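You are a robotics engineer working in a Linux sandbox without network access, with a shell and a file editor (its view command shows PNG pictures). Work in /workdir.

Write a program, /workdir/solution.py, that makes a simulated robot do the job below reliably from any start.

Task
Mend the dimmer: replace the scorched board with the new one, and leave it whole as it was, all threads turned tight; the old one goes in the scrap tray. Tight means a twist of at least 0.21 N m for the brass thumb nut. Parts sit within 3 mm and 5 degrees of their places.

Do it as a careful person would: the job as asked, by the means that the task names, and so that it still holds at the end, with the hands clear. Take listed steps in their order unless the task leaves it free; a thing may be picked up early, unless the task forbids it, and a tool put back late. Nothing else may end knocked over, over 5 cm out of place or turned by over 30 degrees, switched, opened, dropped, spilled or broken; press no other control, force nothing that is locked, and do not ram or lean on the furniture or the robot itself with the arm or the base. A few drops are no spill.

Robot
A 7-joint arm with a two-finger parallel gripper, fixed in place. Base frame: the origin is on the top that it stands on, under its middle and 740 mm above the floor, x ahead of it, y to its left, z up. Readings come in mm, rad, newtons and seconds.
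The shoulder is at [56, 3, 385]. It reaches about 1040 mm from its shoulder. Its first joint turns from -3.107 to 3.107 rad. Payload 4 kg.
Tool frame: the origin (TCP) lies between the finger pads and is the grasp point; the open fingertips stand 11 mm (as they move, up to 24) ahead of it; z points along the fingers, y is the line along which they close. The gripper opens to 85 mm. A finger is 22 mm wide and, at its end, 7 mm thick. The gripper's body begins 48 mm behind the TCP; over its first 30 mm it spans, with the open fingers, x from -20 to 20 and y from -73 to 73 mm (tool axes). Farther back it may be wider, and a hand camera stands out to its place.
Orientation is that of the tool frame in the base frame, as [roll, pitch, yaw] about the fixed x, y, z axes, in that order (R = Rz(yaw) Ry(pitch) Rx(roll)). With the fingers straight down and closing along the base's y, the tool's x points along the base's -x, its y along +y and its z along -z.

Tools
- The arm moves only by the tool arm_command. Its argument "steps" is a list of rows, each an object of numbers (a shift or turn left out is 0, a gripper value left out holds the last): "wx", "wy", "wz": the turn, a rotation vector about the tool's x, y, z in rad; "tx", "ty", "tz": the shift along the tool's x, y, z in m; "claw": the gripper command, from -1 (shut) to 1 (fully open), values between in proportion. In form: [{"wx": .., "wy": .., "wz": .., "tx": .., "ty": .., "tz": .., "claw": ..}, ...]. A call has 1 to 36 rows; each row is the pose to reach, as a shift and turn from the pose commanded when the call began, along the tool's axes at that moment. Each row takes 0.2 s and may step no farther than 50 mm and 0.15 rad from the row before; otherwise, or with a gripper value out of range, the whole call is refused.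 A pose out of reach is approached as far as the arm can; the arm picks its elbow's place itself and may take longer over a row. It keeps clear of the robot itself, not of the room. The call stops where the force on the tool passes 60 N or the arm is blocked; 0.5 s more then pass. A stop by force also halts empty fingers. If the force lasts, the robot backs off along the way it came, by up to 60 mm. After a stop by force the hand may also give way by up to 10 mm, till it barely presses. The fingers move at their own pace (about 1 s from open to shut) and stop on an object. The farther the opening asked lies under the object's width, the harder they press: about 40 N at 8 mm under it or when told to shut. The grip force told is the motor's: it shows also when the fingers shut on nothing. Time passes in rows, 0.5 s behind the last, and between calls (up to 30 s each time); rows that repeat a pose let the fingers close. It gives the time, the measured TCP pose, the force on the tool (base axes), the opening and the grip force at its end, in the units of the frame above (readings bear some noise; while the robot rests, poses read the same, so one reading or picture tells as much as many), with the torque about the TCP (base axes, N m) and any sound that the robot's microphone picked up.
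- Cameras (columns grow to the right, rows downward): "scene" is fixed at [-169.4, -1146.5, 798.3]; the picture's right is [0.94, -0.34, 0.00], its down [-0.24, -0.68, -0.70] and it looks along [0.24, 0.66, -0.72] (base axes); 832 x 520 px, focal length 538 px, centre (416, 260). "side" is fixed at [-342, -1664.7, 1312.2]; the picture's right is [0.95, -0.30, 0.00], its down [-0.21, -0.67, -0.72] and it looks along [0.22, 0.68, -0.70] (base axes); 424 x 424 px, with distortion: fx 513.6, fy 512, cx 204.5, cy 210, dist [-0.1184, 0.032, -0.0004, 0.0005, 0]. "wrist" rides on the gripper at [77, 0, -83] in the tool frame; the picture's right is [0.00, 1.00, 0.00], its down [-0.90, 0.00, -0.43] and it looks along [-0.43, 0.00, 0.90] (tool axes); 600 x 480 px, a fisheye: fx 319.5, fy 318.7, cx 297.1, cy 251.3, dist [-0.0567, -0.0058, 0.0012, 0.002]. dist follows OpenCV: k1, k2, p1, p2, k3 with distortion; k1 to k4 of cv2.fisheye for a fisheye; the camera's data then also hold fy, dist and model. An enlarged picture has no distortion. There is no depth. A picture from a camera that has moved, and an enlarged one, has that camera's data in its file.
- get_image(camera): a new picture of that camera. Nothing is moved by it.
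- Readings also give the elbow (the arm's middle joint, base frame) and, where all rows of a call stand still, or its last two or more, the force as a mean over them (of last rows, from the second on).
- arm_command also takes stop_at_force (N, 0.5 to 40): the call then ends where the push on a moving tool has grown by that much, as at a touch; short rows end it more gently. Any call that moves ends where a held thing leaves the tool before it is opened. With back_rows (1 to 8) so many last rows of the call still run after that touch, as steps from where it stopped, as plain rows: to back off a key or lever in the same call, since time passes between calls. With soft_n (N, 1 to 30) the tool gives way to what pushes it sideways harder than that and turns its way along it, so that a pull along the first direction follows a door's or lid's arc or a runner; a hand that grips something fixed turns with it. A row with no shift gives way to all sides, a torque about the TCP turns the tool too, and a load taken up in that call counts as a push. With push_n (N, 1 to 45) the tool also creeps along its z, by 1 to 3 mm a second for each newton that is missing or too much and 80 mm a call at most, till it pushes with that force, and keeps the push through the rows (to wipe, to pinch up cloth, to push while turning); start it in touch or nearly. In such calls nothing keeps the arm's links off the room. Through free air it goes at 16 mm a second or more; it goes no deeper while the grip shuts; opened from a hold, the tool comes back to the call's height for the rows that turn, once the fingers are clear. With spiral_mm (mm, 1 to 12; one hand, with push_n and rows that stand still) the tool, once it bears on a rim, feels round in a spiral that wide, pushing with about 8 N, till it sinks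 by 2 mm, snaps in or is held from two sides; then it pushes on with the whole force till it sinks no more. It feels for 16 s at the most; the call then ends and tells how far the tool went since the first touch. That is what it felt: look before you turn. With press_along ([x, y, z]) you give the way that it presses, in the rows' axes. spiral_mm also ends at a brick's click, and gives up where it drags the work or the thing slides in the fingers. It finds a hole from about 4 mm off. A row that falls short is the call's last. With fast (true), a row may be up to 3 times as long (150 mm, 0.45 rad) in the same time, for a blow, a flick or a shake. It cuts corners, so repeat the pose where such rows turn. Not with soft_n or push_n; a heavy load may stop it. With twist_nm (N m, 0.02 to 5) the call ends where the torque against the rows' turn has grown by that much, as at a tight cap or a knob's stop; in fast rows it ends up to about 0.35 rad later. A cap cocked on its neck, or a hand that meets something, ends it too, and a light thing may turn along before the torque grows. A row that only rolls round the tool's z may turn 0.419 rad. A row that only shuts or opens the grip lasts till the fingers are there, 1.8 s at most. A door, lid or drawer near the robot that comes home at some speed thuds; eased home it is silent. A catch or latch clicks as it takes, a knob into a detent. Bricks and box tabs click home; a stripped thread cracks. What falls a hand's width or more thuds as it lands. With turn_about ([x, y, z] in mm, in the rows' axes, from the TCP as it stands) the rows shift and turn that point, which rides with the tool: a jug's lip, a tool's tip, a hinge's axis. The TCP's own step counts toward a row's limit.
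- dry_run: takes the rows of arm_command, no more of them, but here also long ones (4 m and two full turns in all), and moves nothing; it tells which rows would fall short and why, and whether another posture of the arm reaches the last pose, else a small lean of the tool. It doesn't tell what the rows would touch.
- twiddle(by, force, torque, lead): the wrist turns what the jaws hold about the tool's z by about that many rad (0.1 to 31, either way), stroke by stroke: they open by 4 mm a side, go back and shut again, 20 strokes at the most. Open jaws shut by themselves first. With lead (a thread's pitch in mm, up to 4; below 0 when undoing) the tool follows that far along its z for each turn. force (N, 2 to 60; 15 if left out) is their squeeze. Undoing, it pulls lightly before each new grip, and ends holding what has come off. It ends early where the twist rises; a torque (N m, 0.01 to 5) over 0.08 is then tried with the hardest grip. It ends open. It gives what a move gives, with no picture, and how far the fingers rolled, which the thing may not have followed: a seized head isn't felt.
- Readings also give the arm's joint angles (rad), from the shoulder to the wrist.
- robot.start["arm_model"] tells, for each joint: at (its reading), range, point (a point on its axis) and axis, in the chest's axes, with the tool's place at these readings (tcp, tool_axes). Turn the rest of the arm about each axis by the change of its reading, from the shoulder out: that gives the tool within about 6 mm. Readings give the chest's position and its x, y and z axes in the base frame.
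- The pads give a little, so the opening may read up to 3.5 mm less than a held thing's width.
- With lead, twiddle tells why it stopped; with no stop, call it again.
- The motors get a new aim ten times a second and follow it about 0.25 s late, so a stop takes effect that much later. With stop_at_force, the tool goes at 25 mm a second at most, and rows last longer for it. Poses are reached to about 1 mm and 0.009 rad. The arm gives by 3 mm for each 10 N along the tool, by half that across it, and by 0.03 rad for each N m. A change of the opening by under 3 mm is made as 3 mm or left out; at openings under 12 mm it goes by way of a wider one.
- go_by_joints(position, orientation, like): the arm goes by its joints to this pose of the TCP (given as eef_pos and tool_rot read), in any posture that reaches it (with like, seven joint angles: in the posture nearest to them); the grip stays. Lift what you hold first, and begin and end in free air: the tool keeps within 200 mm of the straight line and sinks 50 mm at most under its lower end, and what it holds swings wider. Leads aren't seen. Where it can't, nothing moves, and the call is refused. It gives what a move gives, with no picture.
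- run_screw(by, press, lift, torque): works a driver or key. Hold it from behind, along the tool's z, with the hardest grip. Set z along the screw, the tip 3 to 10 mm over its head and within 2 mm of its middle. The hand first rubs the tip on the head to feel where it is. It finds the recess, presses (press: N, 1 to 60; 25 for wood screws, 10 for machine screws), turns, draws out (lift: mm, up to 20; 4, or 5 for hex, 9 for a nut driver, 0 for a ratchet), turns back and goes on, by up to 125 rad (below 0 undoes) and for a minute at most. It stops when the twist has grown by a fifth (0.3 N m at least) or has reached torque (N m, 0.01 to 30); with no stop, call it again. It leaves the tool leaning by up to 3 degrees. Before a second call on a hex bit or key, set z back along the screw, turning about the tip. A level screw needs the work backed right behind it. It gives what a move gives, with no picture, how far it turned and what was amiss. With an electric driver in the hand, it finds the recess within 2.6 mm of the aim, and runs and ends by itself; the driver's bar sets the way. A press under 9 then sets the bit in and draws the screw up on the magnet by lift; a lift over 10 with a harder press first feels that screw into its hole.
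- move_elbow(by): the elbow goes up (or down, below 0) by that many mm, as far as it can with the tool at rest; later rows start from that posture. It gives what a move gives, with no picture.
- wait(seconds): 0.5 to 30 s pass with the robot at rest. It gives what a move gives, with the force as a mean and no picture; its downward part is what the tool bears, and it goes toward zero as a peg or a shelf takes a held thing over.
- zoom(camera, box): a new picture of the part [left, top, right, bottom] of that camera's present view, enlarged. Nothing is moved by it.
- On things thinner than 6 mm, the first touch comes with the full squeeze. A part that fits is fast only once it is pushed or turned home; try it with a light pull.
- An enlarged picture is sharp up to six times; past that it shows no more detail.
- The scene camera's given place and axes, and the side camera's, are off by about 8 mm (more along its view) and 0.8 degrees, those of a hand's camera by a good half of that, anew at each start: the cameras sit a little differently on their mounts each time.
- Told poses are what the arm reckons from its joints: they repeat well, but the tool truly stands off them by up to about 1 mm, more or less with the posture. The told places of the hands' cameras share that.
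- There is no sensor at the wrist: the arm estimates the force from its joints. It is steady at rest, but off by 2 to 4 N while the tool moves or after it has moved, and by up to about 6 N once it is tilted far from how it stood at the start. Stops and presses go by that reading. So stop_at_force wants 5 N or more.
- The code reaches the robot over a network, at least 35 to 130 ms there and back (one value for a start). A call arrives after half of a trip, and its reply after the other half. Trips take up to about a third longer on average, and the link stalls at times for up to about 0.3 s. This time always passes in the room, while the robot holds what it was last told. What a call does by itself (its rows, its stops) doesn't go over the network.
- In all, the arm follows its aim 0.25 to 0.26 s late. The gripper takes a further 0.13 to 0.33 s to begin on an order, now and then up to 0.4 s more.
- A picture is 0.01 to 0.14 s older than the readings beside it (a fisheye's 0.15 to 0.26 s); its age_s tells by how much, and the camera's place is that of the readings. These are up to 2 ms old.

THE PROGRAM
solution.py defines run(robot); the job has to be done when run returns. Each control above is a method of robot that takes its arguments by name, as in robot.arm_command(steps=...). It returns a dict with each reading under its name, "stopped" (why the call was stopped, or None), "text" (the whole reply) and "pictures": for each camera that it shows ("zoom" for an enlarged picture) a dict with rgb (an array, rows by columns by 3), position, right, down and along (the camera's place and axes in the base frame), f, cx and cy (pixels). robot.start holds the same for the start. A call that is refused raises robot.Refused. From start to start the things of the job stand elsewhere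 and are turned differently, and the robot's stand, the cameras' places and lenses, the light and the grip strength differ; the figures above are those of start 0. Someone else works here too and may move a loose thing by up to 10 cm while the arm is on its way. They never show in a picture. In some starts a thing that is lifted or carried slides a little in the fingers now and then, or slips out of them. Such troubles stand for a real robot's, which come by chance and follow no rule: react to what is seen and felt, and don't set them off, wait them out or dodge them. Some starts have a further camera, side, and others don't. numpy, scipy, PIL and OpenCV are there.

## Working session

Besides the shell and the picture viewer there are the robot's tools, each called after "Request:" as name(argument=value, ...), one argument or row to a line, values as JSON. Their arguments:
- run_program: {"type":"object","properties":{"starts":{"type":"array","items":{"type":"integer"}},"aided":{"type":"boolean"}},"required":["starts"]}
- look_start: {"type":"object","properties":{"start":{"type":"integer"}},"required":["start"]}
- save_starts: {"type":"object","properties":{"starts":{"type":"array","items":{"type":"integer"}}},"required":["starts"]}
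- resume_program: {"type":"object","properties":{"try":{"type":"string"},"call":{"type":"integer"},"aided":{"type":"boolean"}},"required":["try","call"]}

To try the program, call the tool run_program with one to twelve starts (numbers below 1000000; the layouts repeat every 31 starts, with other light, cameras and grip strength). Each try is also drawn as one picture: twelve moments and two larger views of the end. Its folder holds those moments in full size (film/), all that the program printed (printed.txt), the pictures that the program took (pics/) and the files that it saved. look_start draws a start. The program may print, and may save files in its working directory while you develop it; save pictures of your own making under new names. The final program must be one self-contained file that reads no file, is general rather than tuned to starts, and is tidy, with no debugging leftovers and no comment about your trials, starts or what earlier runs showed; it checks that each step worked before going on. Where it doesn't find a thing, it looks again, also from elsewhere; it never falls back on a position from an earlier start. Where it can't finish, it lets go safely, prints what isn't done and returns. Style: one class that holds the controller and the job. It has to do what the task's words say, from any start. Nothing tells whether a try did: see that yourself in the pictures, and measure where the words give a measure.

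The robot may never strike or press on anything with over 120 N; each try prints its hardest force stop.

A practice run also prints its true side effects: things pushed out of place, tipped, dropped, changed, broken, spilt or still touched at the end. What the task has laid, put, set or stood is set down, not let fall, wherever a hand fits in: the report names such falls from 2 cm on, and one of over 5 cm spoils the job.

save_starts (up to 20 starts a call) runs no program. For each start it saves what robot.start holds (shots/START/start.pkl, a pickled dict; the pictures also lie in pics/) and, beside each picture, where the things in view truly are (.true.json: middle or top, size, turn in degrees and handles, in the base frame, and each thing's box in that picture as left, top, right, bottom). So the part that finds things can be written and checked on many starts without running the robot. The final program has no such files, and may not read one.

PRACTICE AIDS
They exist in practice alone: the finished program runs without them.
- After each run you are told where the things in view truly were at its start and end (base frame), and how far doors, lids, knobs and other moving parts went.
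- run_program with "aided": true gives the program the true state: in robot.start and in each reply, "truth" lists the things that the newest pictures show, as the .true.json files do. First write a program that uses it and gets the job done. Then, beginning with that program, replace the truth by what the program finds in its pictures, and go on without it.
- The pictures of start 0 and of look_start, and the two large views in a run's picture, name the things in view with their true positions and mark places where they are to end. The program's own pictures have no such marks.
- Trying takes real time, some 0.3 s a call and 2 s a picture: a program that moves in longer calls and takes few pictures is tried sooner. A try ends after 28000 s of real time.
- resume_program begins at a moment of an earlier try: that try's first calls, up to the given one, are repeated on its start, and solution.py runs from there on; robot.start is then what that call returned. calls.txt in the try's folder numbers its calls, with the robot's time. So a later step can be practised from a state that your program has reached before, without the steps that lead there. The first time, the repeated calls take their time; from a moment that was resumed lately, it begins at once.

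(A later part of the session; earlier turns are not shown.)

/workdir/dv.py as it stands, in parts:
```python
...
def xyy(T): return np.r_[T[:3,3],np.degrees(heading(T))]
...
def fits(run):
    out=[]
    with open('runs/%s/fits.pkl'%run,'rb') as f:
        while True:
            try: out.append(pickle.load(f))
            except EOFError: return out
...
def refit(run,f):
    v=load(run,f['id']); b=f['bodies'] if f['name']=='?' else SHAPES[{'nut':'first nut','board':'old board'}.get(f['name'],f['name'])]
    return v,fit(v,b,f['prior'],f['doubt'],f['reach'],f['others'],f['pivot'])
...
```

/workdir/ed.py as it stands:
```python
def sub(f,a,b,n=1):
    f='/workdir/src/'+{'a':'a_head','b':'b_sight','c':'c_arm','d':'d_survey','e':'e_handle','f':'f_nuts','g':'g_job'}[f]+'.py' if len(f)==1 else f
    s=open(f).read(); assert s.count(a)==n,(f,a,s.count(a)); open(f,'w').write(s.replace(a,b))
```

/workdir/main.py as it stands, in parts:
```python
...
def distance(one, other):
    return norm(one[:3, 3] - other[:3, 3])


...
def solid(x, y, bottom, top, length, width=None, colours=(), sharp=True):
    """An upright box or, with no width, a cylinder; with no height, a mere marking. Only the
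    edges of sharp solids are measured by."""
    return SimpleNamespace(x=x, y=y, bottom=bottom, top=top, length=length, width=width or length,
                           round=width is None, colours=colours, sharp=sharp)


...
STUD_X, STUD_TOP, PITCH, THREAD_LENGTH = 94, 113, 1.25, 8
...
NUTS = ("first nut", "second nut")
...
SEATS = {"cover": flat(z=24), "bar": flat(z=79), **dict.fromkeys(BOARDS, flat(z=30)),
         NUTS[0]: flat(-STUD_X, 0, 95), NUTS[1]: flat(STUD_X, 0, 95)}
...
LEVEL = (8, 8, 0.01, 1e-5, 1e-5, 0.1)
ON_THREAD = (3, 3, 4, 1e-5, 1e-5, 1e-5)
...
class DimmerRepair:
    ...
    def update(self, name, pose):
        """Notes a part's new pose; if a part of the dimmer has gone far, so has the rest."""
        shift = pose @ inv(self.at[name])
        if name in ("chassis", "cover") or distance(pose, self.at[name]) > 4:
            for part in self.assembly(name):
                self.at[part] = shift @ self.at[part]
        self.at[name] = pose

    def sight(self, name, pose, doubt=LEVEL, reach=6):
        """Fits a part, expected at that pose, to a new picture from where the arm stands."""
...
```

```bash
cd /workdir && cat src/e_handle.py src/f_nuts.py src/g_job.py src/z_end.py
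```

```text
    # -------------------------------------------------------------------------------- planning

    def free_spots(self, name):
        """Level poses on clear mat for a part to wait at, the roomiest and handiest first."""
        length, width, height = size(name)
        claimed = np.zeros_like(self.ground)
        for points in (points for other, points in self.claims.items() if other != name):
            claimed[cells(points[points[:, 2] < height + 8])] = 1
        depth = inland(self.bench)
        room = inland(self.mat & (depth > 20) & (self.heights(name) + widened(claimed, 6) < 1))
        places = COARSE[::3, ::3].reshape(-1, 3)
        radii = norm(places[:, :2] - self.shoulder[:2], axis=1)
        places = places[(room[cells(places)] > width / 2) & (depth[cells(places)] > 90)
                        & (radii > 260) & (radii < 700)]
        footprint = filling(solid(0, 0, 0, 0, length, width), 12, [0])
        yaws = np.radians(np.arange(0, 360, 90 if name in NUTS else 10))
        margins = np.array([room[cells(places[:, None] + carry(flat(yaw=yaw), footprint))].min(1)
                            for yaw in yaws])
        costs = norm(places - self.at["chassis"][:3, 3], axis=1) - 10 * np.minimum(margins, 45)
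        if name in self.spots:
            turns = np.abs(wrap(yaws - heading(self.spots[name])))[:, None]
            costs = norm(places - self.spots[name][:3, 3], axis=1) + 50 * turns
        rows, columns = np.nonzero(margins > 7)
        best = np.argsort(costs[rows, columns])[:800]
        return [flat(*places[columns[index]], yaws[rows[index]]) for index in best]

    def places(self, name, site):
        """The poses in which a part may be set down on the bench, the tray or the chassis."""
        if site == "bench":
            return self.free_spots(name)
        if site == "tray":
            return [self.at[site] @ flat(x, 0, 4, yaw) for x in (0, -14, 14) for yaw in (0, np.pi)]
        seat = self.at[site] @ SEATS[name]
        if name not in NUTS:
            return [seat]
        poses = [seat @ flat(z=THREAD_LENGTH, yaw=yaw) for yaw in np.radians(np.arange(0, 360, 30))]
        return sorted(poses, key=lambda pose: abs(self.polar(pose @ self.grasp.pose)[5]))

    def plan(self, name, site):
        """The plainest grasp that serves both where the part is and on the site, with the site
        and the place on it. If no one grasp does, the part has to stop on the bench first."""
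        here, there = self.heights(), self.heights(name)
        for stop in dict.fromkeys((site, "bench")):
            goals = self.places(name, stop)
            for grasp in [self.grasp] if self.held else grasps(name):
                points = hand_skin(grasp.width + SPREAD)
                if self.held or self.workable(self.at[name] @ grasp.pose, points, here):
                    for goal in goals:
                        if self.workable(goal @ grasp.pose, points, there):
                            return grasp, stop, goal
        raise RuntimeError(f"there is no way to move the {name}")

    def reserve(self):
        """Goes through the job in thought and claims the room that each move will need, so that
        no part is put down in the way of a later one."""
        closed, bare = self.at, self.ground
        order = (*NUTS, "cover", "bar", *BOARDS)
        for name in (*BOARDS, "cover", "bar", *NUTS):
            self.at = {part: closed[part] for part in closed if part not in order[:order.index(name)]}
            site = {"old board": "tray", "new board": "chassis"}.get(name, "bench")
            with suppress(RuntimeError):
                grasp, site, goal = self.plan(name, site)
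                points = np.r_[carry(grasp.pose, hand_skin(grasp.width + SPREAD)), skin(SHAPES[name])]
                self.claims[name] = np.r_[carry(closed[name], points), carry(goal, points)]
                if site == "bench":
                    self.spots[name] = goal
                    self.ground = stamp(self.ground.copy(), [(goal, body) for body in SHAPES[name]], 6)
        self.at, self.ground = closed, bare

    # -------------------------------------------------------------------------------- handling

    def check_grip(self):
        if self.held and abs(self.gap - self.grasp.width) > 5:
            name, last = self.held, self.tool @ self.hold
            self.at[name], self.held = flat(*last[:2, 3], 0, heading(last)), None
            raise RuntimeError(f"the {name} is not between the fingers")

    def check_hold(self):
        """Looks at how the part sits in the fingers now."""
        self.check_grip()
        view = self.picture(carry(self.tool @ self.hold, corners(self.held)))
        fits = [fit(view, SHAPES[self.held], view.tool @ self.hold, IN_HAND, reach,
                    pivot=view.tool @ flat(z=16)) for reach in (3, 10)]
        best = max(fits, key=lambda result: result.quality)
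        if best.quality < 0.45:
            raise RuntimeError(f"the {self.held} does not show clearly in the fingers")
        self.hold = inv(view.tool) @ best.pose

    def straddle(self, name, grasp):
        """Lowers the open fingers round a part, after a last look at it from close by."""
        self.jaws(grasp.width + SPREAD)
        self.travel(raised(self.at[name] @ grasp.pose, HOVER))
        self.measure(name)
        tool = self.at[name] @ grasp.pose
        self.settle(raised(tool, 28))
        if self.creep(tool, 10, 5) and distance(self.tool, tool) > 2:
            raise RuntimeError(f"something is in the way of the fingers at the {name}")
        self.settle(tool)

    def take(self, name, grasp):
        """Notes that the shut fingers hold the part."""
        self.held, self.grasp, self.hold = name, grasp, inv(grasp.pose)
        self.mounted.discard(name)
        self.check_grip()

    def pick(self, name, grasp):
        """Grips a part and lifts it: off its guides gently, off the bench backing away first."""
        on_bench = self.at[name][2, 3] < 2
        self.straddle(name, grasp)
        self.jaws(0)
        self.take(name, grasp)
        if on_bench:
            self.move(raised(self.aim, 5))
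            self.move(flat(*-32 * self.aim[:2, 2]) @ self.aim)
        elif self.creep(raised(self.aim, ENTRY[name] + 3), 25, 5):
            self.check_grip()
            raise RuntimeError(f"the {name} is stuck")
        self.check_hold()
        if not on_bench:
            self.move(raised(self.aim, STUD_TOP + 15 - (self.tool @ self.hold)[2, 3]))

    def lower(self, goal, entry):
        """Lowers the held part till it bears; entry is the height at which it meets its guides."""
        def above(height):
            return raised(goal, height) @ inv(self.hold)

        def gap():
            return (self.tool @ self.hold)[2, 3] - goal[2, 3]

        if self.creep(above(entry + 4), 9, 5):
            raise RuntimeError(f"something is in the way of the {self.held}")
        self.settle(above(entry + 4))
        for force in (6, 10):
            self.creep(above(-2.5), force)
            self.check_grip()
            if gap() < 1:
                return
        if self.held in NUTS and entry:
            self.send([np.zeros(6)] * 3, push_n=6, spiral_mm=3, press_along=(-self.aim[2, :3]).tolist())

    def set_down(self, site):
        """Puts the held part down on the site, lets go, and checks that it sits there."""
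        name = self.held
        if site != "bench":
            self.locate("cover" if name in NUTS else site)
        _, site, goal = self.plan(name, site)
        guided = site == "chassis"
        self.travel(raised(goal, STUD_TOP + 30 - goal[2, 3] if guided else HOVER) @ inv(self.hold))
        self.check_hold()
        if guided and name != "cover":
            guide, pose = ("stud", raised(goal, -THREAD_LENGTH)) if name in NUTS else (site, self.at[site])
            goal = self.sight(guide, pose, reach=3) @ inv(pose) @ goal
        self.lower(goal, ENTRY[name] * guided)
        self.check_hold()
        if mismatch(name, self.tool @ self.hold, goal) > (3 if guided else 8):
            raise RuntimeError(f"the {name} did not go down into its place")
        self.jaws(self.grasp.width + SPREAD)
        self.at[name], self.held = goal, None
        self.move(raised(self.aim, HOVER))
        seen = self.sight(name, goal, ON_THREAD if name in NUTS else ASKEW, 4)
        if guided and mismatch(name, seen, goal) > 3:
            self.at[name] = seen
            raise RuntimeError(f"the {name} does not sit in its place")
        if guided:
            self.mounted.add(name)
        return site

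    def transfer(self, name, site):
        for _ in range(3):
            if not self.held:
                self.locate(name)
                self.pick(name, self.plan(name, site)[0])
            if self.set_down(site) == site:
                return
        raise RuntimeError(f"the {name} could not be brought to the {site}")

    # -------------------------------------------------------------------------------- the nuts

    def take_stance(self, name, way):
        """Straddles a nut at the start of the longest stroke that the hand can make round it,
        leaning as little as its reach allows. Returns the grasp and the stroke's angle."""
        heights, points = self.heights(), hand_skin(size(name)[0] + SPREAD)
        yaws = self.polar(self.at[name])[0] + way * np.linspace(-2.3, 2.3, 24)
        poses = [flat(*self.at[name][:3, 3], yaw) for yaw in yaws]
        for grasp in (grasp for grasp in grasps(name) if grasp.yaw == 0):
            free = [self.workable(pose @ grasp.pose, points, heights, HOVER + 10) for pose in poses]
            arcs = [list(arc) for usable, arc in groupby(range(len(free)), free.__getitem__) if usable]
            arc = max(arcs, key=len, default=[])
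            if len(arc) > 10:
                self.at[name] = poses[arc[0]]
                self.straddle(name, grasp)
                return grasp, yaws[arc[-1]] - yaws[arc[0]]
        raise RuntimeError(f"there is no room to turn the {name}")

    def swing(self, name, angle, opening, rise=0, **options):
        """Sets the fingers, then swings the tool round the nut's axis, anticlockwise from above."""
        centre = carry(inv(self.aim), self.at[name][:3, 3])
        upright = self.aim[2, 2] < -0.999
        axis = np.array([0, 0, -1]) if upright else self.aim[2, :3]
        count = int(abs(angle) / (0.41 if upright else 0.14)) + 1
        changes = []
        for share in np.arange(count + 1) / count:
            turn = axis * angle * share
            orbit = 0 if upright else centre - Rotation.from_rotvec(turn).apply(centre)
            changes.append(np.r_[orbit + axis * rise * share, turn])
        self.opening, self.at[name] = opening, raised(self.at[name], rise)
        stopped = self.send(changes, **options)
        if stopped and not options:
            raise RuntimeError(f"the hand was stopped at the {name} ({stopped})")
        if opening < size(name)[0] and abs(self.gap - size(name)[0]) > 5:
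            raise RuntimeError(f"the fingers missed the {name}")
        return stopped

    def backed_off(self, name):
        """How far a nut is above its seat."""
        return self.at[name][2, 3] - SEATS[name][2, 3]

    def unscrew(self, name):
        """Turns a nut off its thread, stroke by stroke, and lifts it off the stud."""
        self.locate(name)
        grasp, stroke = self.take_stance(name, 1)
        advance = PITCH * stroke / (2 * np.pi)
        for _ in range(int((THREAD_LENGTH + 4) / advance)):
            self.swing(name, stroke, 0, np.clip(THREAD_LENGTH - self.backed_off(name), 0, advance))
            if self.backed_off(name) > THREAD_LENGTH - 0.01:
                gripped = self.aim
                if not self.creep(raised(gripped, ENTRY[name] + 4), 7):
                    self.take(name, grasp)
                    return self.check_hold()
                self.move(gripped)
            self.swing(name, -stroke, grasp.width + 9)
        raise RuntimeError(f"the {name} did not come off")

    def tighten(self, name):
        """Runs a nut down with a light grip, then turns it tight with the hardest one."""
        grasp, stroke = self.take_stance(name, -1)
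        advance = PITCH * -stroke / (2 * np.pi)
        for _ in range(int((self.backed_off(name) + 1) / advance) + 1):
            self.swing(name, stroke, grasp.width - 3, -np.clip(self.backed_off(name), 0, advance))
            self.swing(name, -stroke, grasp.width + 9)
        self.move(raised(self.aim, HOVER))
        self.take_stance(name, -1)
        if self.backed_off(name) > 1.5:
            raise RuntimeError(f"the {name} has not run down to the cover")
        start = self.aim
        for _ in range(4):
            tight = self.swing(name, -1.9, 0, twist_nm=TWIST)
            self.jaws(grasp.width + 9)
            self.settle(start)
            if tight:
                self.swing(name, -1, 0)
                self.jaws(grasp.width + SPREAD)
                return self.move(raised(self.aim, HOVER))
        raise RuntimeError(f"the {name} turns without getting tight")

    # --------------------------------------------------------------------------------- the job

    def take_off(self, name):
        if name in NUTS and name in self.mounted:
            self.unscrew(name)
        if name in BOARDS:
            self.mounted.discard(name)
        self.transfer(name, "tray" if name in BOARDS else "bench")

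    def put_on(self, name):
        if name not in self.mounted:
            self.transfer(name, "chassis")
        if name in NUTS:
            self.tighten(name)
        self.claims.pop(name, None)

    def back_off(self):
        """Frees the hand from whatever it is at, without letting go of a part that it carries."""
        with suppress(RuntimeError, self.robot.Refused):
            self.check_grip()
        if not self.held:
            self.jaws(max(self.opening, 50))
        self.creep(self.reachable(raised(self.aim, 40)), 25, 5)

    def persist(self, step, *arguments):
        """Tries a step till it has worked, a few times at most; tells whether it has."""
        for _ in range(6):
            try:
                step(*arguments)
                return True
            except (RuntimeError, self.robot.Refused) as trouble:
                print(f"Trouble: {trouble}.")
                self.back_off()
        return False

    def run(self):
        steps = [("find the parts", self.survey), ("plan where parts can wait", self.reserve),
                 *[(f"take the {name} out", self.take_off, name)
                   for name in (*NUTS, "cover", "bar", "old board")],
                 *[(f"put the {name} in", self.put_on, name)
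                   for name in ("new board", "bar", "cover", *NUTS)]]
        while steps and self.persist(*steps[0][1:]):
            steps.pop(0)
        if self.held:
            self.persist(self.set_down, "bench")
        self.back_off()
        print("Not done: " + "; ".join(step[0] for step in steps) if steps else "The dimmer is mended.")

def run(robot):
    DimmerRepair(robot).run()
```

```bash
cd /workdir && cat ed.py build.sh devsol.py dbg.py lg.py; cat dv.py; ls
```

```text
def sub(f,a,b,n=1):
    f='/workdir/src/'+{'a':'a_head','b':'b_sight','c':'c_arm','d':'d_survey','e':'e_handle','f':'f_nuts','g':'g_job'}[f]+'.py' if len(f)==1 else f
    s=open(f).read(); assert s.count(a)==n,(f,a,s.count(a)); open(f,'w').write(s.replace(a,b))
cd /workdir && cat src/*.py > main.py
import sys; sys.path.insert(0,'/workdir')
import dbg, main as M
def run(robot):
    spy=dbg.install(robot); j=M.DimmerRepair(spy)
    try: j.run()
    finally: dbg.state(j)
"""development wrapper: logs every call and saves pictures with their context"""
import time,pickle,traceback,sys,os,builtins
import numpy as np, cv2
import main as M
np.set_printoptions(suppress=True,linewidth=220,precision=2)
T0=time.time(); LOG=None; JOB=None; N=[0]; TRUTH={}
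def log(*a): print('[%4.0f]'%(time.time()-T0),*a,file=LOG,flush=True)
def xyy(T): return np.r_[T[:3,3],np.degrees(M.heading(T))]
def tilt(T): return np.degrees(np.arccos(min(1,abs(T[2,2]))))
class Spy:
    def __init__(s,r): s.r=r; s.start=r.start; s.Refused=r.Refused; s.n=0; s.truth=r.start.get('truth'); s.t=0
    def __getattr__(s,k):
        f=getattr(s.r,k)
        def g(**kw):
            s.n+=1
            try: r=f(**kw)
            except s.Refused as e: log('REFUSED',k,e); raise
            if r.get('truth'): s.truth=r['truth']
            s.t=r.get('time',s.t)
            if k in('get_image','zoom'): s.pic=list(r['pictures'].values())[0]; s.pic_truth=r.get('truth')
            elif k=='dry_run': log('  #%d dry'%s.n,r['text'][:200].replace('\n',' | '))
            elif k!='wait':
                ex=[x[:150] for x in r['text'].split('\n') if not x.startswith(("joints allow",'time','eef_pos','tool_rot','force:','torque:','finger_gap','grip_force','joint angles','elbow','chest','mean force'))]
                log('  #%d %s'%(s.n,k[:7]),len(kw.get('steps',[])),{a:b for a,b in kw.items() if a!='steps'} or '','t',r['time'],r['eef_pos'],'F',r['force'],'gap',r['finger_gap'],r['grip_force'],'q',np.array(r['joint angles']),ex or '')
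            return r
        return g
def traced(cls,names):
    for n in names:
        if not hasattr(cls,n): continue
        def mk(n,f):
            def g(self,*a,**k):
                log(n,*[xyy(x) if isinstance(x,np.ndarray) and x.shape==(4,4) else x for x in a if isinstance(x,(str,int,float,np.ndarray))])
                try: return f(self,*a,**k)
                except RuntimeError as e: log('!!',n,'raised',e); raise
            return g
        setattr(cls,n,mk(n,getattr(cls,n)))
def install(robot):
    global LOG,JOB
    LOG=open('log.txt','w'); spy=Spy(robot); C=M.DimmerRepair
    traced(C,'survey calibrate reserve locate pick set_down unscrew tighten take_stance put_on take_off back_off'.split())
    pic=C.picture
    def picture(self,points=None):
        v=pic(self,points); N[0]+=1; v.id=N[0]
        p=dict(spy.pic); p['rgb']=cv2.imencode('.jpg',p['rgb'],[cv2.IMWRITE_JPEG_QUALITY,97,cv2.IMWRITE_JPEG_SAMPLING_FACTOR,cv2.IMWRITE_JPEG_SAMPLING_FACTOR_444])[1]
        pickle.dump(dict(pic=p,tool=v.tool,gap=self.gap,mount=self.mount,at=dict(self.at),held=self.held,hold=self.hold,mounted=set(self.mounted),truth=spy.pic_truth,call=spy.n),open('p%03d.pkl'%v.id,'wb'))
        return v
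    C.picture=picture
    fit,search=M.fit,M.search
    def fit2(view,bodies,pose,doubt,reach=6,others=(),pivot=None):
        t=time.time(); r=fit(view,bodies,pose,doubt,reach,others,pivot)
        name=next((k for k,b in M.SHAPES.items() if b is bodies),'?'); name={'first nut':'nut','old board':'board'}.get(name,name)
        c=M.change_between(pose,r.pose)
        log(' fit p%03d'%view.id,name,'HELD' if pivot is not None else '','q %.2f n %d'%(r.quality,len(getattr(r,'edges',[]))),xyy(r.pose),'change',np.r_[c[:3],np.degrees(c[3:])])
        with open('fits.pkl','ab') as f: pickle.dump(dict(id=view.id,name=name,pose=r.pose,prior=pose,doubt=doubt,reach=reach,others=list(others),pivot=pivot,q=r.quality,bodies=bodies),f)
        return r
    def search2(views,bodies,near,span,*a,**k):
        t=time.time(); p,s=search(views,bodies,near,span,*a,**k); log(' search',[getattr(v,'id',0) for v in views],len(bodies),span,'score %.2f'%s,xyy(p),'was',xyy(near),'%.1fs'%(time.time()-t)); return p,s
    M.fit,M.search=fit2,search2
    send=C.send
    def send2(self,changes,**o):
        aim=M.nudged(self.aim,changes[-1]); r=send(self,changes,**o); c=M.change_between(aim,self.tool)
        print('          miss',np.r_[aim[:3,:3]@c[:3],1000*aim[:3,:3]@c[3:]].round(1),file=LOG); return r
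    C.send=send2
    return spy
def state(job,name='state'):
    pickle.dump({k:v for k,v in vars(job).items() if k not in('robot','lens','views')},open(name+'.pkl','wb'))
import sys,re
# compact log viewer: lg.py run from_pattern nlines [skip]
L=open('runs/%s/log.txt'%sys.argv[1]).read().split('\n'); out=[]
for l in L:
    if l.strip().startswith('miss'):
        if out: out[-1]+=' m'+re.sub(r'\s+',' ',l.strip()[4:])
        continue
    l=re.sub(r'^\[ *\d+\] ','',l); l=re.sub(r' q \[[^\]]*\]','',l) if '-q' not in sys.argv else l
    l=re.sub(r'\s+',' ',l).replace('arm_com ','').replace("{'stop_at_force': ",'{F').replace(', ',',').replace('[ ','[').replace(' ]',']'); out.append(l)
A=[a for a in sys.argv if a!='-q']
idx=[i for i,l in enumerate(out) if re.search(A[2],l)]; i=idx[int(A[4]) if len(A)>4 else 0]; n=int(A[3])
for l in (out[i:i+n] if n>0 else out[max(0,i+n):i+1]): print(l[:250])
"""dev helpers for the new run format"""
import pickle,glob,json,os,sys
from main import *
from mont import mont
np.set_printoptions(suppress=True,linewidth=200,precision=2)
def xyy(T): return np.r_[T[:3,3],np.degrees(heading(T))]
def load(run,n,mount=None):
    d=pickle.load(open('runs/%s/p%03d.pkl'%(run,n),'rb'))
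    p=dict(d['pic']); p['rgb']=cv2.imdecode(p['rgb'],1)
    v=make_view(p,d['mount'] if mount is None else mount); v.d=d; v.rgb=p['rgb']; v.tool=d['tool']; v.id=n
    blank_out(v,v.tool,hand(d['gap'])[:7]); return v
def fits(run):
    out=[]
    with open('runs/%s/fits.pkl'%run,'rb') as f:
        while True:
            try: out.append(pickle.load(f))
            except EOFError: return out
def draw(v,f=None,w=600,txt=''):
    im=np.ascontiguousarray(v.rgb[:,:,::-1]).copy(); scale=w/im.shape[1]
    cs,_=cv2.findContours(v.usable,cv2.RETR_LIST,cv2.CHAIN_APPROX_SIMPLE); cv2.drawContours(im,cs,-1,(255,255,0),1)
    im=cv2.resize(im,None,fx=scale,fy=scale,interpolation=cv2.INTER_CUBIC if scale>1 else cv2.INTER_AREA)
    for g in ([] if f is None else f if isinstance(f,list) else [f]):
      if hasattr(g,'edges'):
        for u,ok in zip(project(v,carry(g.pose,g.edges[:,:3])),g.found):
            cv2.circle(im,tuple(int(x) for x in ((u+.5)*scale-.5)*16),18,(255,0,255) if ok else (0,0,255),-1,cv2.LINE_AA,4)
      txt+=' %.2f'%g.quality
    cv2.putText(im,'%s'%v.id+txt,(6,22),0,.7,(0,255,255),2)
    return im
def refit(run,f):
    v=load(run,f['id']); b=f['bodies'] if f['name']=='?' else SHAPES[{'nut':'first nut','board':'old board'}.get(f['name'],f['name'])]
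    return v,fit(v,b,f['prior'],f['doubt'],f['reach'],f['others'],f['pivot'])
def showfits(run,ids,cols=3,w=600):
    ims=[]; F=fits(run)
    for i in ids:
        fs=[f for f in F if f['id']==i]
        if fs: rs=[refit(run,f) for f in fs]; ims.append(draw(rs[0][0],[r[1] for r in rs],w))
        else: ims.append(draw(load(run,i),None,w))
    mont(ims,cols,'v/a.png',w)
def topmap(S,extra=()):
    g=S['ground']; im=np.zeros(g.shape+(3,),np.uint8); im[S['bench']]=(70,70,70); im[S['mat']]=(140,90,50)
    h=stamp(g.copy(),[(S['at'][n],b) for n in S['at'] for b in SHAPES[n]]+[(flat(),b) for b in STAND],0)
    im[h>0]=cv2.applyColorMap(np.clip(h*.85,0,255).astype(np.uint8),cv2.COLORMAP_TURBO)[h>0]
    for p in extra: cv2.circle(im,tuple(int(c) for c in cells(np.array(p[:3],float))[::-1]),4,(255,255,255),-1)
    return im
if __name__=='__main__':
    showfits(sys.argv[1],[int(x) for x in sys.argv[4:]],int(sys.argv[2]),int(sys.argv[3]))
__pycache__
build.sh
c1.py
c2.py
d1.py
dbg.py
dev.py
devsol.py
dims.py
dims2.py
dv.py
ed.py
grid.py
kin.py
lay.py
lg.py
lib.py
main.py
mont.py
offplan.py
pics
runs
shots
solution.py
src
start0
t1.py
t2.py
t3.py
t4.py
v
vis.py
```

View /workdir/start0/pics/000_scene.png

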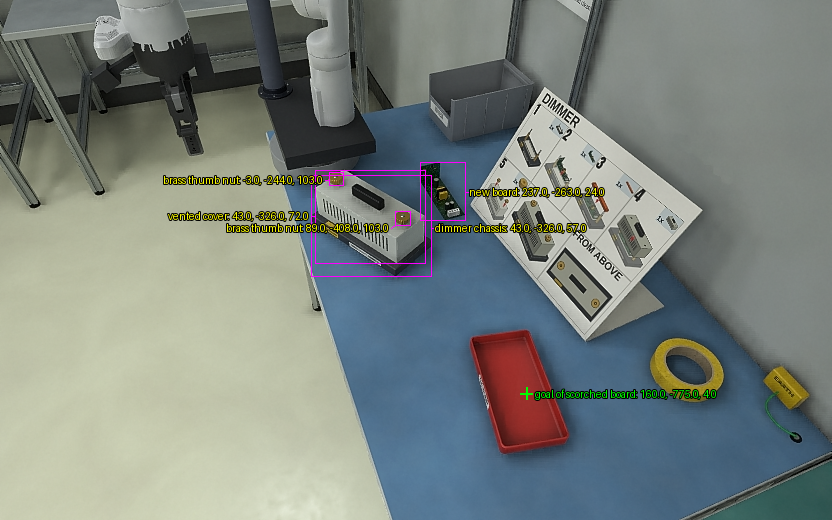

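```bash
cd /workdir && cat > /tmp/e1.py <<'EOF'
from ed import sub
sub('a','''NUT = [solid(0, 0, 5, 16, 29.5, colours=("yellow", "not mat")), solid(0, 0, 16, 16, 9),
       solid(0, 0, 0, 5, 18, sharp=False)]
BOARD = [solid(0, 0, 0, 1.6, 150, 50, ("green",)), solid(-73, 0, 1.6, 49, 1.6, 50),
         solid(0, 0, 5, 22, 22.3, 18.3, ("yellow",)), solid(0, 0, 1.6, 24, 9.2, 24.2),
         solid(66.1, 0, 1.6, 14.3, 9.3, 26.4, ("light",)), solid(-41.3, 3, 23.8, 23.8, 10.5),
         *[solid(43.1, y, 18.8, 18.8, 8) for y in (-6, 6)]]''',
'''NUT = [solid(0, 0, 5.4, 16, 28.9, colours=("yellow", "not mat")), solid(0, 0, 16, 16, 8.6),
       solid(0, 0, 0, 5.4, 18, sharp=False)]
BOARD = [solid(0, 0, 0, 2, 150.4, 50.2, ("green",)), solid(-72.8, 0, 2, 48.3, 1.6, 50),
         solid(0, 0, 4.7, 21.8, 22.3, 18.3, ("yellow",)), solid(0, 0, 2, 23, 10, 24.3),
         solid(66.4, 0, 2, 14.2, 9.3, 26.4, ("light",)), solid(-41.9, 3, 22.8, 22.8, 10.5),
         *[solid(43.3, y, 18.5, 18.5, 8) for y in (-6, 6)]]''')
sub('a','''    "bar": [solid(0, 0, 0, 12, 210, 24, ("orange",)),
            *[solid(x, 0, 12, 12, 10.5) for x in (-STUD_X, STUD_X)]],''',
'''    "bar": [solid(0, 0, 0, 11.8, 210.3, 24, ("orange",)),
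            *[solid(x, 0, 11.8, 11.8, 9.8) for x in (-STUD_X, STUD_X)]],''')
sub('a','''LEVEL = (8, 8, 0.01, 1e-5, 1e-5, 0.1)
''','''LEVEL = (8, 8, 0.01, 1e-5, 1e-5, 0.1)
SHIFTED = (3, 3, 0.01, 1e-5, 1e-5, 0.002)
''')
sub('d','solid(x, 0, 76, 87, 29.5)','solid(x, 0, 76.4, 87, 28.9)')
sub('d','''        shift = pose @ inv(self.at[name])
        if name in ("chassis", "cover") or distance(pose, self.at[name]) > 4:
''','''        shift = pose @ inv(self.at[name])
        shift[2, 3] = 0
        if name in ("chassis", "cover") or norm((pose - self.at[name])[:2, 3]) > 4:
''')
sub('d','''        doubt = ON_THREAD if name in NUTS and name in self.mounted else LEVEL
        self.update(name, self.sight(name, self.at[name], doubt, reach))
''','''        screwed_on = name in NUTS and name in self.mounted
        pose = self.sight(name, self.at[name], ON_THREAD if screwed_on else LEVEL, reach)
        if screwed_on:
            pose[2, 3] = SEATS[name][2, 3] + np.clip(pose[2, 3] - SEATS[name][2, 3], 0, THREAD_LENGTH + 2)
        self.update(name, pose)
''')
sub('e','goal = self.sight(guide, pose, reach=3) @ inv(pose) @ goal','goal = self.sight(guide, pose, SHIFTED, 3) @ inv(pose) @ goal')
EOF
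python /tmp/e1.py && sh build.sh && cp devsol.py solution.py && cat > /tmp/t.py <<'EOF'
from dv import *
import glob
for run in sorted(glob.glob('runs/017_*')):
    run=run[5:]
    for f in fits(run):
        if f['name']=='nut' and f['pivot'] is None and f['doubt']==ON_THREAD:
            v,r=refit(run,f)
            print(run,f['id'],'old',xyy(f['pose'])[:3],'q%.2f'%f['q'],'new',xyy(r.pose)[:3],'q%.2f'%r.quality,'cam dist %.0f'%norm(v.pose[:3,3]-r.pose[:3,3]))
EOF
PYTHONPATH=. python /tmp/t.py | awk 'NR%2==1' | head -30
```

```text
Traceback (most recent call last):
  File "/tmp/t.py", line 1, in <module>
    from dv import *
  File "/workdir/dv.py", line 3, in <module>
    from main import *
  File "/workdir/main.py", line 13, in <module>
    import cv2
ModuleNotFoundError: No module named 'cv2'
```

```bash
cd /workdir && echo $PYTHONPATH; PYTHONPATH=$PYTHONPATH:. python /tmp/t.py | head -30
```

```text
017_start1 20 old [ 483.59 -531.88   91.66] q0.97 new [ 484.44 -532.86   94.86] q1.00 cam dist 204
017_start1 22 old [ 483.43 -531.75   91.15] q0.97 new [ 484.29 -532.73   94.36] q1.00 cam dist 201
017_start1 24 old [ 483.47 -532.05   91.72] q0.99 new [ 484.33 -533.02   94.89] q1.00 cam dist 196
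017_start1 26 old [ 483.55 -531.84   91.69] q0.97 new [ 484.26 -532.74   94.62] q1.00 cam dist 200
017_start1 28 old [ 483.34 -531.76   91.95] q1.00 new [ 484.13 -532.69   95.03] q1.00 cam dist 200
017_start1 30 old [ 483.32 -531.64   91.48] q0.99 new [ 484.13 -532.57   94.59] q1.00 cam dist 200
017_start22 19 old [312.84 122.06  91.38] q0.97 new [314.21 122.75  95.03] q0.97 cam dist 210
017_start22 20 old [314.67 123.99  92.02] q1.00 new [314.23 122.36  95.2 ] q1.00 cam dist 184
017_start22 24 old [586.27   9.39  -3.35] q0.99 new [587.85   9.43  -0.1 ] q0.97 cam dist 186
017_start22 26 old [498.8   96.49  91.16] q1.00 new [500.3   96.91  94.92] q0.99 cam dist 206
017_start22 27 old [501.47  98.18  92.37] q1.00 new [500.64  96.81  95.36] q0.96 cam dist 183
017_start22 31 old [333.6    8.73  -3.58] q0.97 new [333.65   7.15  -0.34] q0.97 cam dist 187
017_start7 20 old [ 108.28 -745.24   91.38] q0.91 new [ 108.31 -746.03   95.38] q0.97 cam dist 209
017_start7 22 old [ 108.41 -745.23   91.12] q0.92 new [ 108.42 -745.98   94.94] q0.95 cam dist 206
017_start7 24 old [ 108.52 -745.34   91.22] q0.94 new [ 108.54 -746.09   94.98] q0.94 cam dist 206
017_start7 26 old [ 108.39 -745.11   91.1 ] q0.94 new [ 108.39 -745.86   94.98] q0.91 cam dist 207
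017_start7 28 old [ 108.23 -745.11   90.91] q0.94 new [ 108.26 -745.92   94.95] q0.97 cam dist 206
017_start7 30 old [ 108.35 -745.02   90.58] q0.94 new [ 108.38 -745.82   94.56] q0.95 cam dist 206
017_start9 20 old [411.77 157.28  91.15] q1.00 new [413.23 157.94  94.99] q0.97 cam dist 210
017_start9 21 old [413.62 159.47  92.21] q1.00 new [413.11 157.92  95.23] q1.00 cam dist 182
017_start9 25 old [675.45  27.31  -3.06] q1.00 new [677.05  27.29   0.12] q1.00 cam dist 184
017_start9 27 old [574.51  63.7   90.79] q0.99 new [576.06  63.85  94.5 ] q0.96 cam dist 205
017_start9 28 old [577.14  65.79  92.1 ] q1.00 new [576.11  64.43  95.24] q0.99 cam dist 181
017_start9 32 old [746.92  26.67  -3.56] q0.99 new [746.89  24.99  -0.15] q1.00 cam dist 185
```

Request:
run_program(
  starts=[1,3,7,9,22,0],
  aided=true,
)

```text
start 1: the program ran to its end; ended at 911 s after 508 calls; force stops 0; side effects: su cover is still touched; picture: runs/018_start1/film.png
truly, at the start (base frame, mm): dimmer chassis middle [406.0, -481.0, 57.0], turned 146.0 degrees; new board middle [168.0, -467.0, 24.0], turned -14.0 degrees; vented cover middle [406.0, -481.0, 72.0], turned 146.0 degrees; brass thumb nut middle [484.0, -533.0, 103.0], turned 146.0 degrees; brass thumb nut middle [328.0, -429.0, 103.0], turned 146.0 degrees; scrap top [14.0, -279.0, 4.0], turned 153.0 degrees; leaflet middle [-63.0, -611.0, 133.0], turned 134.0 degrees; scrap tray middle [14.0, -279.0, 13.0], turned 153.0 degrees; masking tape middle [-284.0, -361.0, 13.0], turned 135.0 degrees
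truly, at the end (base frame, mm): dimmer chassis middle [406.0, -481.0, 57.0], turned 146.0 degrees; new board middle [406.0, -481.0, 54.0], turned 146.0 degrees; orange retaining bar middle [407.0, -482.0, 85.0], turned 146.0 degrees; vented cover middle [295.0, -572.0, 224.0], turned 160.0 degrees; brass thumb nut middle [136.0, -567.0, 8.0], turned -81.0 degrees; brass thumb nut middle [224.0, -226.0, 8.0], turned 108.0 degrees; scorched board middle [14.0, -280.0, 28.0], turned -27.0 degrees; scrap top [14.0, -279.0, 4.0], turned 153.0 degrees; leaflet middle [-63.0, -611.0, 133.0], turned 134.0 degrees
Trouble: the cover does not show where it should.
Trouble: the cover did not go down into its place.
Trouble: the cover did not go down into its place.
Trouble: the cover did not go down into its place.
Trouble: the cover did not go down into its place.
Trouble: the cover did not go down into its place.
Trouble: the arm was stopped on its way (it fell short).
Trouble: the arm was stopped on its way (it fell short).
Trouble: the arm was stopped on its way (it fell short).
Trouble: the arm was stopped on its way (it fell short).
Trouble: the arm was stopped on its way (it fell short).
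Trouble: the arm was stopped on its way (it fell short).
Not done: put the cover in; put the first nut in; put the second nut in

start 3: the program ran to its end; ended at 461 s after 202 calls; force stops 0; side effects: none; picture: runs/018_start3/film.png
truly, at the start (base frame, mm): dimmer chassis middle [383.0, -17.0, 57.0], turned -9.0 degrees; new board middle [204.0, 160.0, 24.0], turned 14.0 degrees; vented cover middle [383.0, -17.0, 72.0], turned -9.0 degrees; brass thumb nut middle [290.0, -3.0, 103.0], turned -9.0 degrees; brass thumb nut middle [476.0, -31.0, 103.0], turned -9.0 degrees; scrap top [666.0, -35.0, 4.0], turned 4.0 degrees; scrap tray middle [666.0, -35.0, 13.0], turned 4.0 degrees
truly, at the end (base frame, mm): dimmer chassis middle [383.0, -17.0, 57.0], turned -9.0 degrees; new board middle [204.0, 160.0, 24.0], turned 14.0 degrees; orange retaining bar middle [383.0, -17.0, 85.0], turned -9.0 degrees; vented cover middle [383.0, -17.0, 72.0], turned -9.0 degrees; brass thumb nut middle [354.0, 117.0, 8.0], turned 134.0 degrees; brass thumb nut middle [550.0, 62.0, 8.0], turned -12.0 degrees; scrap top [666.0, -35.0, 4.0], turned 4.0 degrees; scrap tray middle [666.0, -35.0, 13.0], turned 4.0 degrees
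Trouble: there is no way to move the cover.
Trouble: there is no way to move the cover.
Trouble: there is no way to move the cover.
Trouble: there is no way to move the cover.
Trouble: there is no way to move the cover.
Trouble: there is no way to move the cover.
Not done: take the cover out; take the bar out; take the old board out; put the new board in; put the bar in; put the cover in; put the first nut in; put the second nut in

start 7: the program ran to its end; ended at 1262 s after 647 calls; force stops 0; side effects: none; picture: runs/018_start7/film.png
truly, at the start (base frame, mm): dimmer chassis middle [133.0, -655.0, 57.0], turned 75.0 degrees; new board middle [-41.0, -676.0, 24.0], turned 125.0 degrees; vented cover middle [133.0, -655.0, 72.0], turned 75.0 degrees; brass thumb nut middle [108.0, -746.0, 103.0], turned 75.0 degrees; brass thumb nut middle [157.0, -564.0, 103.0], turned 75.0 degrees; scrap top [92.0, -249.0, 4.0], turned -85.0 degrees; leaflet middle [-244.0, -450.0, 133.0], turned 96.0 degrees; scrap tray middle [92.0, -249.0, 13.0], turned -85.0 degrees
truly, at the end (base frame, mm): dimmer chassis middle [133.0, -655.0, 57.0], turned 75.0 degrees; new board middle [133.0, -655.0, 54.0], turned 75.0 degrees; vented cover middle [133.0, -656.0, 72.0], turned 75.0 degrees; brass thumb nut middle [108.0, -746.0, 103.0], turned -137.0 degrees; brass thumb nut middle [157.0, -564.0, 103.0], turned 133.0 degrees; scorched board middle [95.0, -264.0, 28.0], turned -85.0 degrees; scrap top [92.0, -249.0, 4.0], turned -85.0 degrees; scrap tray middle [92.0, -249.0, 13.0], turned -85.0 degrees; leaflet middle [-244.0, -450.0, 133.0], turned 96.0 degrees
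Trouble: the bar did not go down into its place.
Trouble: the hand was stopped at the second nut (stopped in row 13: the held thing left the tool; the commanded pose is now the measured one).
The dimmer is mended.

start 9: the program ran to its end; ended at 991 s after 565 calls; force stops 0; side effects: none; picture: runs/018_start9/film.png
truly, at the start (base frame, mm): dimmer chassis middle [495.0, 111.0, 57.0], turned -30.0 degrees; new board middle [261.0, 239.0, 24.0], turned 22.0 degrees; vented cover middle [495.0, 111.0, 72.0], turned -30.0 degrees; brass thumb nut middle [413.0, 158.0, 103.0], turned -30.0 degrees; brass thumb nut middle [576.0, 64.0, 103.0], turned -30.0 degrees; scrap top [807.0, 135.0, 4.0], turned -27.0 degrees; leaflet middle [592.0, 379.0, 133.0], turned -4.0 degrees; scrap tray middle [807.0, 135.0, 13.0], turned -27.0 degrees
truly, at the end (base frame, mm): dimmer chassis middle [494.0, 110.0, 57.0], turned -30.0 degrees; new board middle [495.0, 110.0, 54.0], turned -30.0 degrees; vented cover middle [494.0, 111.0, 72.0], turned -30.0 degrees; brass thumb nut middle [412.0, 157.0, 103.0], turned 29.0 degrees; brass thumb nut middle [576.0, 64.0, 103.0], turned 14.0 degrees; scorched board middle [794.0, 142.0, 28.0], turned 153.0 degrees; scrap top [807.0, 135.0, 4.0], turned -27.0 degrees; scrap tray middle [807.0, 135.0, 13.0], turned -27.0 degrees; leaflet middle [592.0, 379.0, 133.0], turned -4.0 degrees
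The dimmer is mended.

start 22: the program ran to its end; ended at 653 s after 397 calls; force stops 0; side effects: none; picture: runs/018_start22/film.png
truly, at the start (base frame, mm): dimmer chassis middle [407.0, 109.0, 57.0], turned -8.0 degrees; new board middle [139.0, 131.0, 24.0], turned -89.0 degrees; vented cover middle [407.0, 109.0, 72.0], turned -8.0 degrees; brass thumb nut middle [314.0, 122.0, 103.0], turned -8.0 degrees; brass thumb nut middle [501.0, 96.0, 103.0], turned -8.0 degrees; scrap top [707.0, 129.0, 4.0], turned -30.0 degrees; leaflet middle [422.0, 445.0, 133.0], turned 4.0 degrees; scrap tray middle [707.0, 129.0, 13.0], turned -30.0 degrees
truly, at the end (base frame, mm): dimmer chassis middle [408.0, 109.0, 57.0], turned -8.0 degrees; new board middle [156.0, 261.0, 24.0], turned -81.0 degrees; orange retaining bar middle [315.0, 241.0, 6.0], turned 170.0 degrees; vented cover middle [585.0, 278.0, 48.0], turned 10.0 degrees; brass thumb nut middle [585.0, 9.0, 8.0], turned 137.0 degrees; brass thumb nut middle [334.0, 9.0, 8.0], turned -31.0 degrees; scorched board middle [708.0, 128.0, 28.0], turned -30.0 degrees; scrap top [707.0, 129.0, 4.0], turned -30.0 degrees; leaflet middle [422.0, 445.0, 133.0], turned 4.0 degrees; parts bin middle [-65.0, 456.0, 63.0], turned 3.0 degrees
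Trouble: the new board did not go down into its place.
Trouble: the new board did not go down into its place.
Trouble: the new board did not go down into its place.
Trouble: the new board did not go down into its place.
Trouble: the new board did not go down into its place.
Trouble: the new board did not go down into its place.
Not done: put the new board in; put the bar in; put the cover in; put the first nut in; put the second nut in

start 0: the program ran to its end; ended at 961 s after 590 calls; force stops 0; side effects: none; picture: runs/018_start0/film.png
truly, at the start (base frame, mm): dimmer chassis middle [43.0, -326.0, 57.0], turned -61.0 degrees; new board middle [237.0, -263.0, 24.0], turned -89.0 degrees; vented cover middle [43.0, -326.0, 72.0], turned -61.0 degrees; brass thumb nut middle [-3.0, -244.0, 103.0], turned -61.0 degrees; brass thumb nut middle [89.0, -408.0, 103.0], turned -61.0 degrees; scrap top [160.0, -775.0, 4.0], turned -101.0 degrees
truly, at the end (base frame, mm): dimmer chassis middle [44.0, -325.0, 57.0], turned -61.0 degrees; new board middle [44.0, -326.0, 54.0], turned -61.0 degrees; vented cover middle [44.0, -325.0, 72.0], turned -61.0 degrees; brass thumb nut middle [-2.0, -243.0, 103.0], turned 9.0 degrees; brass thumb nut middle [89.0, -407.0, 103.0], turned -14.0 degrees; scorched board middle [160.0, -774.0, 28.0], turned -101.0 degrees; scrap top [160.0, -775.0, 4.0], turned -101.0 degrees; leaflet middle [404.0, -512.0, 133.0], turned -84.0 degrees; scrap tray middle [160.0, -775.0, 13.0], turned -101.0 degrees
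Trouble: the bar did not go down into its place.
Trouble: the bar did not go down into its place.
The dimmer is mended.
```

```bash
cd /workdir && python lg.py 018_start1 'put_on cover' 75
```

```text
put_on cover
locate cover
 #343 9 t 635.3 [307.9,-630.8,262.5] F [-0.2,1.4,0.7] gap 44.0 0.1  m [ 0.2 -0.1 0.3 0.6 -0.2 -3.5]
 search [76] 4 140 score 0.71 [333. -639. 0. 160.] was [333. -639. 0. 160.] 0.2s
 fit p077 cover q 0.86 n 182 [332.9 -638.27 -0. 160.11] change [0.35 -0.65 -0. -0. -0. 0.11]
pick cover
 #347 1 t 639.2 [307.8,-630.7,262.1] F [-0.3,1.1,0.7] gap 38.0 0.1  m [ 0.1 -0. -0.1 1.5 -0.5 -3.5]
 #348 5 t 641.0 [332.8,-638.4,154.5] F [0.0,1.0,1.3] gap 38.0 0.0  m [-0.2 1. -0.7 1.5 -0.5 -5.4]
 fit p078 cover q 0.22 n 135 [335.9 -633.42 -0. 161.4] change [-1.17 -5.59 0. 0. -0. 1.29]
!! pick raised the cover does not show where it should
!! put_on raised the cover does not show where it should
back_off
 #351 1 t 643.8 [332.4,-638.7,154.8] F [0.1,1.3,0.9] gap 50.0 0.0  m [-0.6 0.7 -0.4 1.5 -0.5 1.6]
 #352 8 {F25} t 646.0 [332.9,-639.2,195.6] F [0.2,1.5,0.2] gap 50.0 0.0  m [-0.1 0.2 0.4 -0.4 0.1 -0.4]
put_on cover
locate cover
 #353 4 t 647.5 [306.6,-629.6,262.1] F [0.1,1.4,1.5] gap 50.0 0.0  m [-0.9 0.4 -0.1 -0.4 0.1 -0.4]
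 search [79] 4 140 score 0.85 [284.9 -665.27 -0. 163.11] was [332.9 -638.27 -0. 160.11] 0.2s
 #356 4 t 650.7 [258.8,-658.1,262.0] F [-0.2,1.4,1.0] gap 50.0 0.1  m [-0.3 0.3 -0.2 0.4 -0.1 -1.7]
 search [80] 4 140 score 0.72 [284.9 -665.27 -0. 163.11] was [284.9 -665.27 -0. 163.11] 0.2s
 fit p081 cover q 0.86 n 182 [286.39 -665.78 -0. 161.74] change [-1.58 0.05 -0. -0. -0. -1.37]
pick cover
 #360 1 t 653.9 [258.8,-658.0,261.8] F [-0.3,1.6,0.5] gap 38.0 0.0  m [-0.3 0.4 -0.4 0.4 -0.1 -1.7]
 #361 5 t 655.7 [285.7,-666.4,155.6] F [-0.5,-0.1,-0.4] gap 38.0 0.0  m [-0.8 0.5 0.4 0.6 -0.2 5.2]
 fit p082 cover q 0.81 n 137 [286.23 -666.09 -0. 161.72] change [0.06 0.35 0. -0. -0. -0.02]
 #364 1 t 658.3 [285.4,-666.5,128.1] F [0.4,1.5,0.7] gap 38.0 0.0  m [-0.9 0.7 -0.1 0.6 -0.2 5.4]
 #365 1 t 659.2 [286.7,-667.2,128.0] F [-1.1,2.5,0.8] gap 38.0 0.0  m [ 0.4 -0. -0.2 -0.6 0.2 -3.6]
 #366 1 t 660.1 [286.3,-667.3,127.8] F [-1.4,1.9,1.6] gap 38.0 0.0  m [ 0. -0.1 -0.4 -0.6 0.2 -3.6]
 #367 6 {F10} t 661.9 [285.5,-666.9,99.7] F [0.4,2.0,1.8] gap 38.0 0.1  m [-0.8 0.3 -0.5 -0.6 0.2 -3.6]
 #368 1 t 662.8 [285.4,-666.9,100.1] F [0.3,1.9,1.9] gap 38.0 0.1  m [-0.9 0.3 -0.1 -0.6 0.2 -3.6]
 #369 1 t 663.6 [286.7,-666.9,100.1] F [0.3,2.3,1.4] gap 38.0 0.1  m [ 0.4 0.3 -0.1 -0.6 0.2 -3.6]
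 #370 1 t 664.5 [286.5,-667.0,99.9] F [0.1,2.3,1.6] gap 38.0 0.1  m [ 0.2 0.2 -0.3 -0.6 0.2 4.4]
 #371 1 t 665.3 [286.5,-667.0,100.0] F [-0.1,2.3,1.4] gap 38.0 0.0  m [ 0.2 0.2 -0.2 -0.6 0.2 4.4]
 #372 1 t 667.1 [286.2,-667.0,100.0] F [-0.9,2.0,1.5] gap 18.0 36.7  m [-0.2 0.1 -0.1 1.8 -0.6 -2.8]
 #373 1 t 668.0 [285.5,-667.4,104.1] F [0.2,1.5,-2.8] gap 18.0 37.1  m [-0.9 -0.3 -1. 2.4 1.3 -4.8]
 #374 1 t 668.9 [285.7,-667.6,103.9] F [0.1,1.7,-3.3] gap 18.0 37.5  m [-0.7 -0.5 -1.2 0.5 1.9 -2.8]
 fit p083 cover HELD q 0.84 n 111 [286.26 -666.99 3.87 161.63] change [-0.49 0.25 0.02 0.03 0.3 -0.04]
 fit p083 cover HELD q 0.84 n 111 [286.27 -666.99 3.87 161.62] change [-0.49 0.25 0.02 0.03 0.3 -0.04]
set_down chassis
locate chassis
 #377 20 t 675.1 [313.1,-658.5,200.4] F [-0.4,1.5,-1.8] gap 18.0 36.9  m [-0.1 -0.6 -0.4 2.6 2.2 -7.8]
 #378 7 t 677.2 [322.2,-654.9,200.3] F [0.9,2.0,-3.8] gap 18.0 36.0  m [-0.4 -0.2 -0.5 4.1 3.3 -2.9]
 search [84] 21 140 score 0.43 [402.56 -480.44 0.01 149.36] was [405.56 -480.44 0.01 146.36] 0.3s
 fit p085 chassis q 0.79 n 325 [407.18 -478.07 0.01 147.56] change [-2.77 -4.39 0.01 0. -0. -1.8]
 #382 20 t 685.8 [389.4,-517.2,243.5] F [-0.4,1.6,-3.2] gap 18.0 36.6  m [-0.2 -1.2 0.3 9.4 1.3 2.3]
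 #383 7 t 687.8 [407.4,-480.2,244.7] F [-0.5,0.8,-1.2] gap 18.0 37.1  m [ 0. -1.2 1.5 -0.3 -2.4 -0. ]
 fit p086 cover HELD q 0.88 n 111 [406.93 -479.32 143.34 147.51] change [0.48 -0.06 -0.73 -0.13 -0.48 -0.06]
 fit p086 cover HELD q 0.88 n 111 [406.94 -479.33 143.35 147.51] change [0.48 -0.07 -0.72 -0.14 -0.47 -0.06]
 #386 19 {F9} t 693.8 [407.0,-479.5,149.1] F [0.9,0.6,-1.6] gap 18.0 37.0  m [-0.2 -0.8 0.2 6.1 3.4 -1. ]
 #387 1 t 694.7 [407.3,-479.6,149.6] F [1.1,0.7,-1.8] gap 18.0 37.0  m [ 0.1 -0.9 0.7 6.1 3.4 -1. ]
 #388 1 t 695.5 [407.4,-479.3,149.5] F [0.9,1.4,-2.4] gap 18.0 37.4  m [ 0.2 -0.6 0.6 -2.6 3. -1. ]
 #389 1 t 696.3 [407.1,-479.2,148.9] F [1.4,1.8,-1.8] gap 18.0 36.4  m [-0.1 -0.5 0. -1.1 -6.2 -1. ]
 #390 1 t 697.3 [407.2,-478.1,149.1] F [-0.2,1.1,-1.8] gap 18.0 37.1  m [ 0. 0.6 0.2 -0.8 -1.6 -1. ]
 #391 11 {F6} t 698.7 [407.7,-478.6,144.7] F [-0.6,1.3,-1.6] gap 18.0 36.7 ["stopped in row 4: the force on the tool changed by as much as was asked; the commanded pose now lies on the row's line,as far along as the tool got"] m [ 0.5 0.1 22.3 -2.3 1
 #392 9 {F10} t 700.7 [406.7,-478.4,136.2] F [0.9,-0.5,0.6] gap 18.0 37.9 ["stopped in row 7: the force on the tool changed by as much as was asked; the commanded pose now lies on the row's line,as far along as the tool got"] m [-0.5 0.3 13.8 -0.8 -7
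 fit p087 cover HELD q 0.90 n 108 [413.26 -481.79 36.21 147.62] change [-6.69 -0.14 0.45 -0.13 4.92 0.11]
 fit p087 cover HELD q 0.93 n 107 [413.67 -482.1 36.96 147.64] change [-7.21 -0.1 1.2 -0.06 5.51 0.13]
!! set_down raised the cover did not go down into its place
!! put_on raised the cover did not go down into its place
back_off
 #395 8 {F25} t 704.5 [407.3,-478.9,176.4] F [-0.3,1.6,-3.4] gap 18.0 37.2  m [ 0.6 -0.5 0.2 7. 7.4 0. ]
put_on cover
set_down chassis
locate chassis
 #396 move_el 0 {'by': 120} t 706.3 [407.2,-479.1,176.5] F [-0.1,0.7,-2.5] gap 18.0 37.1 ['out of reach,approached as far as the arm can: row 1']
 #397 20 t 711.0 [353.9,-599.3,235.0] F [0.0,2.7,-2.0] gap 18.0 36.3  m [ 0.9 -1.2 -0.5 5.7 9.5 -6.3]
 #398 8 t 713.4 [328.8,-656.7,207.4] F [0.0,0.2,0.6] gap 18.0 36.1  m [ 0.9 -2.7 6.6 -5.8 1.3 -4.8]
 search [88] 21 140 score 0.48 [401.18 -478.07 0.01 147.56] was [407.18 -478.07 0.01 147.56] 0.2s
 fit p089 chassis q 0.73 n 354 [404.03 -476.11 0.01 146.42] change [3.71 0.03 -0. 0. -0. -1.14]
 #402 move_el 0 {'by': 120} t 718.6 [328.6,-654.4,200.7] F [0.4,2.3,-2.9] gap 18.0 36.3 ['out of reach,approached as far as the arm can: row 1']
 #403 20 t 723.3 [389.6,-513.6,238.3] F [-0.1,0.7,-3.5] gap 18.0 37.1  m [-0.3 1.7 -4.6 10.8 7.7 8.4]
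 #404 7 t 725.4 [405.7,-477.7,242.0] F [1.3,-0.1,-1.9] gap 18.0 36.5  m [-0.3 0.3 -0.9 0.4 -1.5 -4.9]
 fit p090 cover HELD q 0.91 n 107 [404.08 -475.95 141.95 146.12] change [0.1 -0.15 -0.08 -0.09 -0.01 -0.03]
 fit p090 cover HELD q 0.91 n 107 [404.08 -475.95 141.95 146.12] change [0.1 -0.14 -0.08 -0.09 -0. -0.03]
 #407 19 {F9} t 731.3 [406.2,-477.6,146.5] F [0.7,0.0,-1.2] gap 18.0 36.5  m [ 0.1 0.5 -1.5 1.2 -3. -5.5]
```

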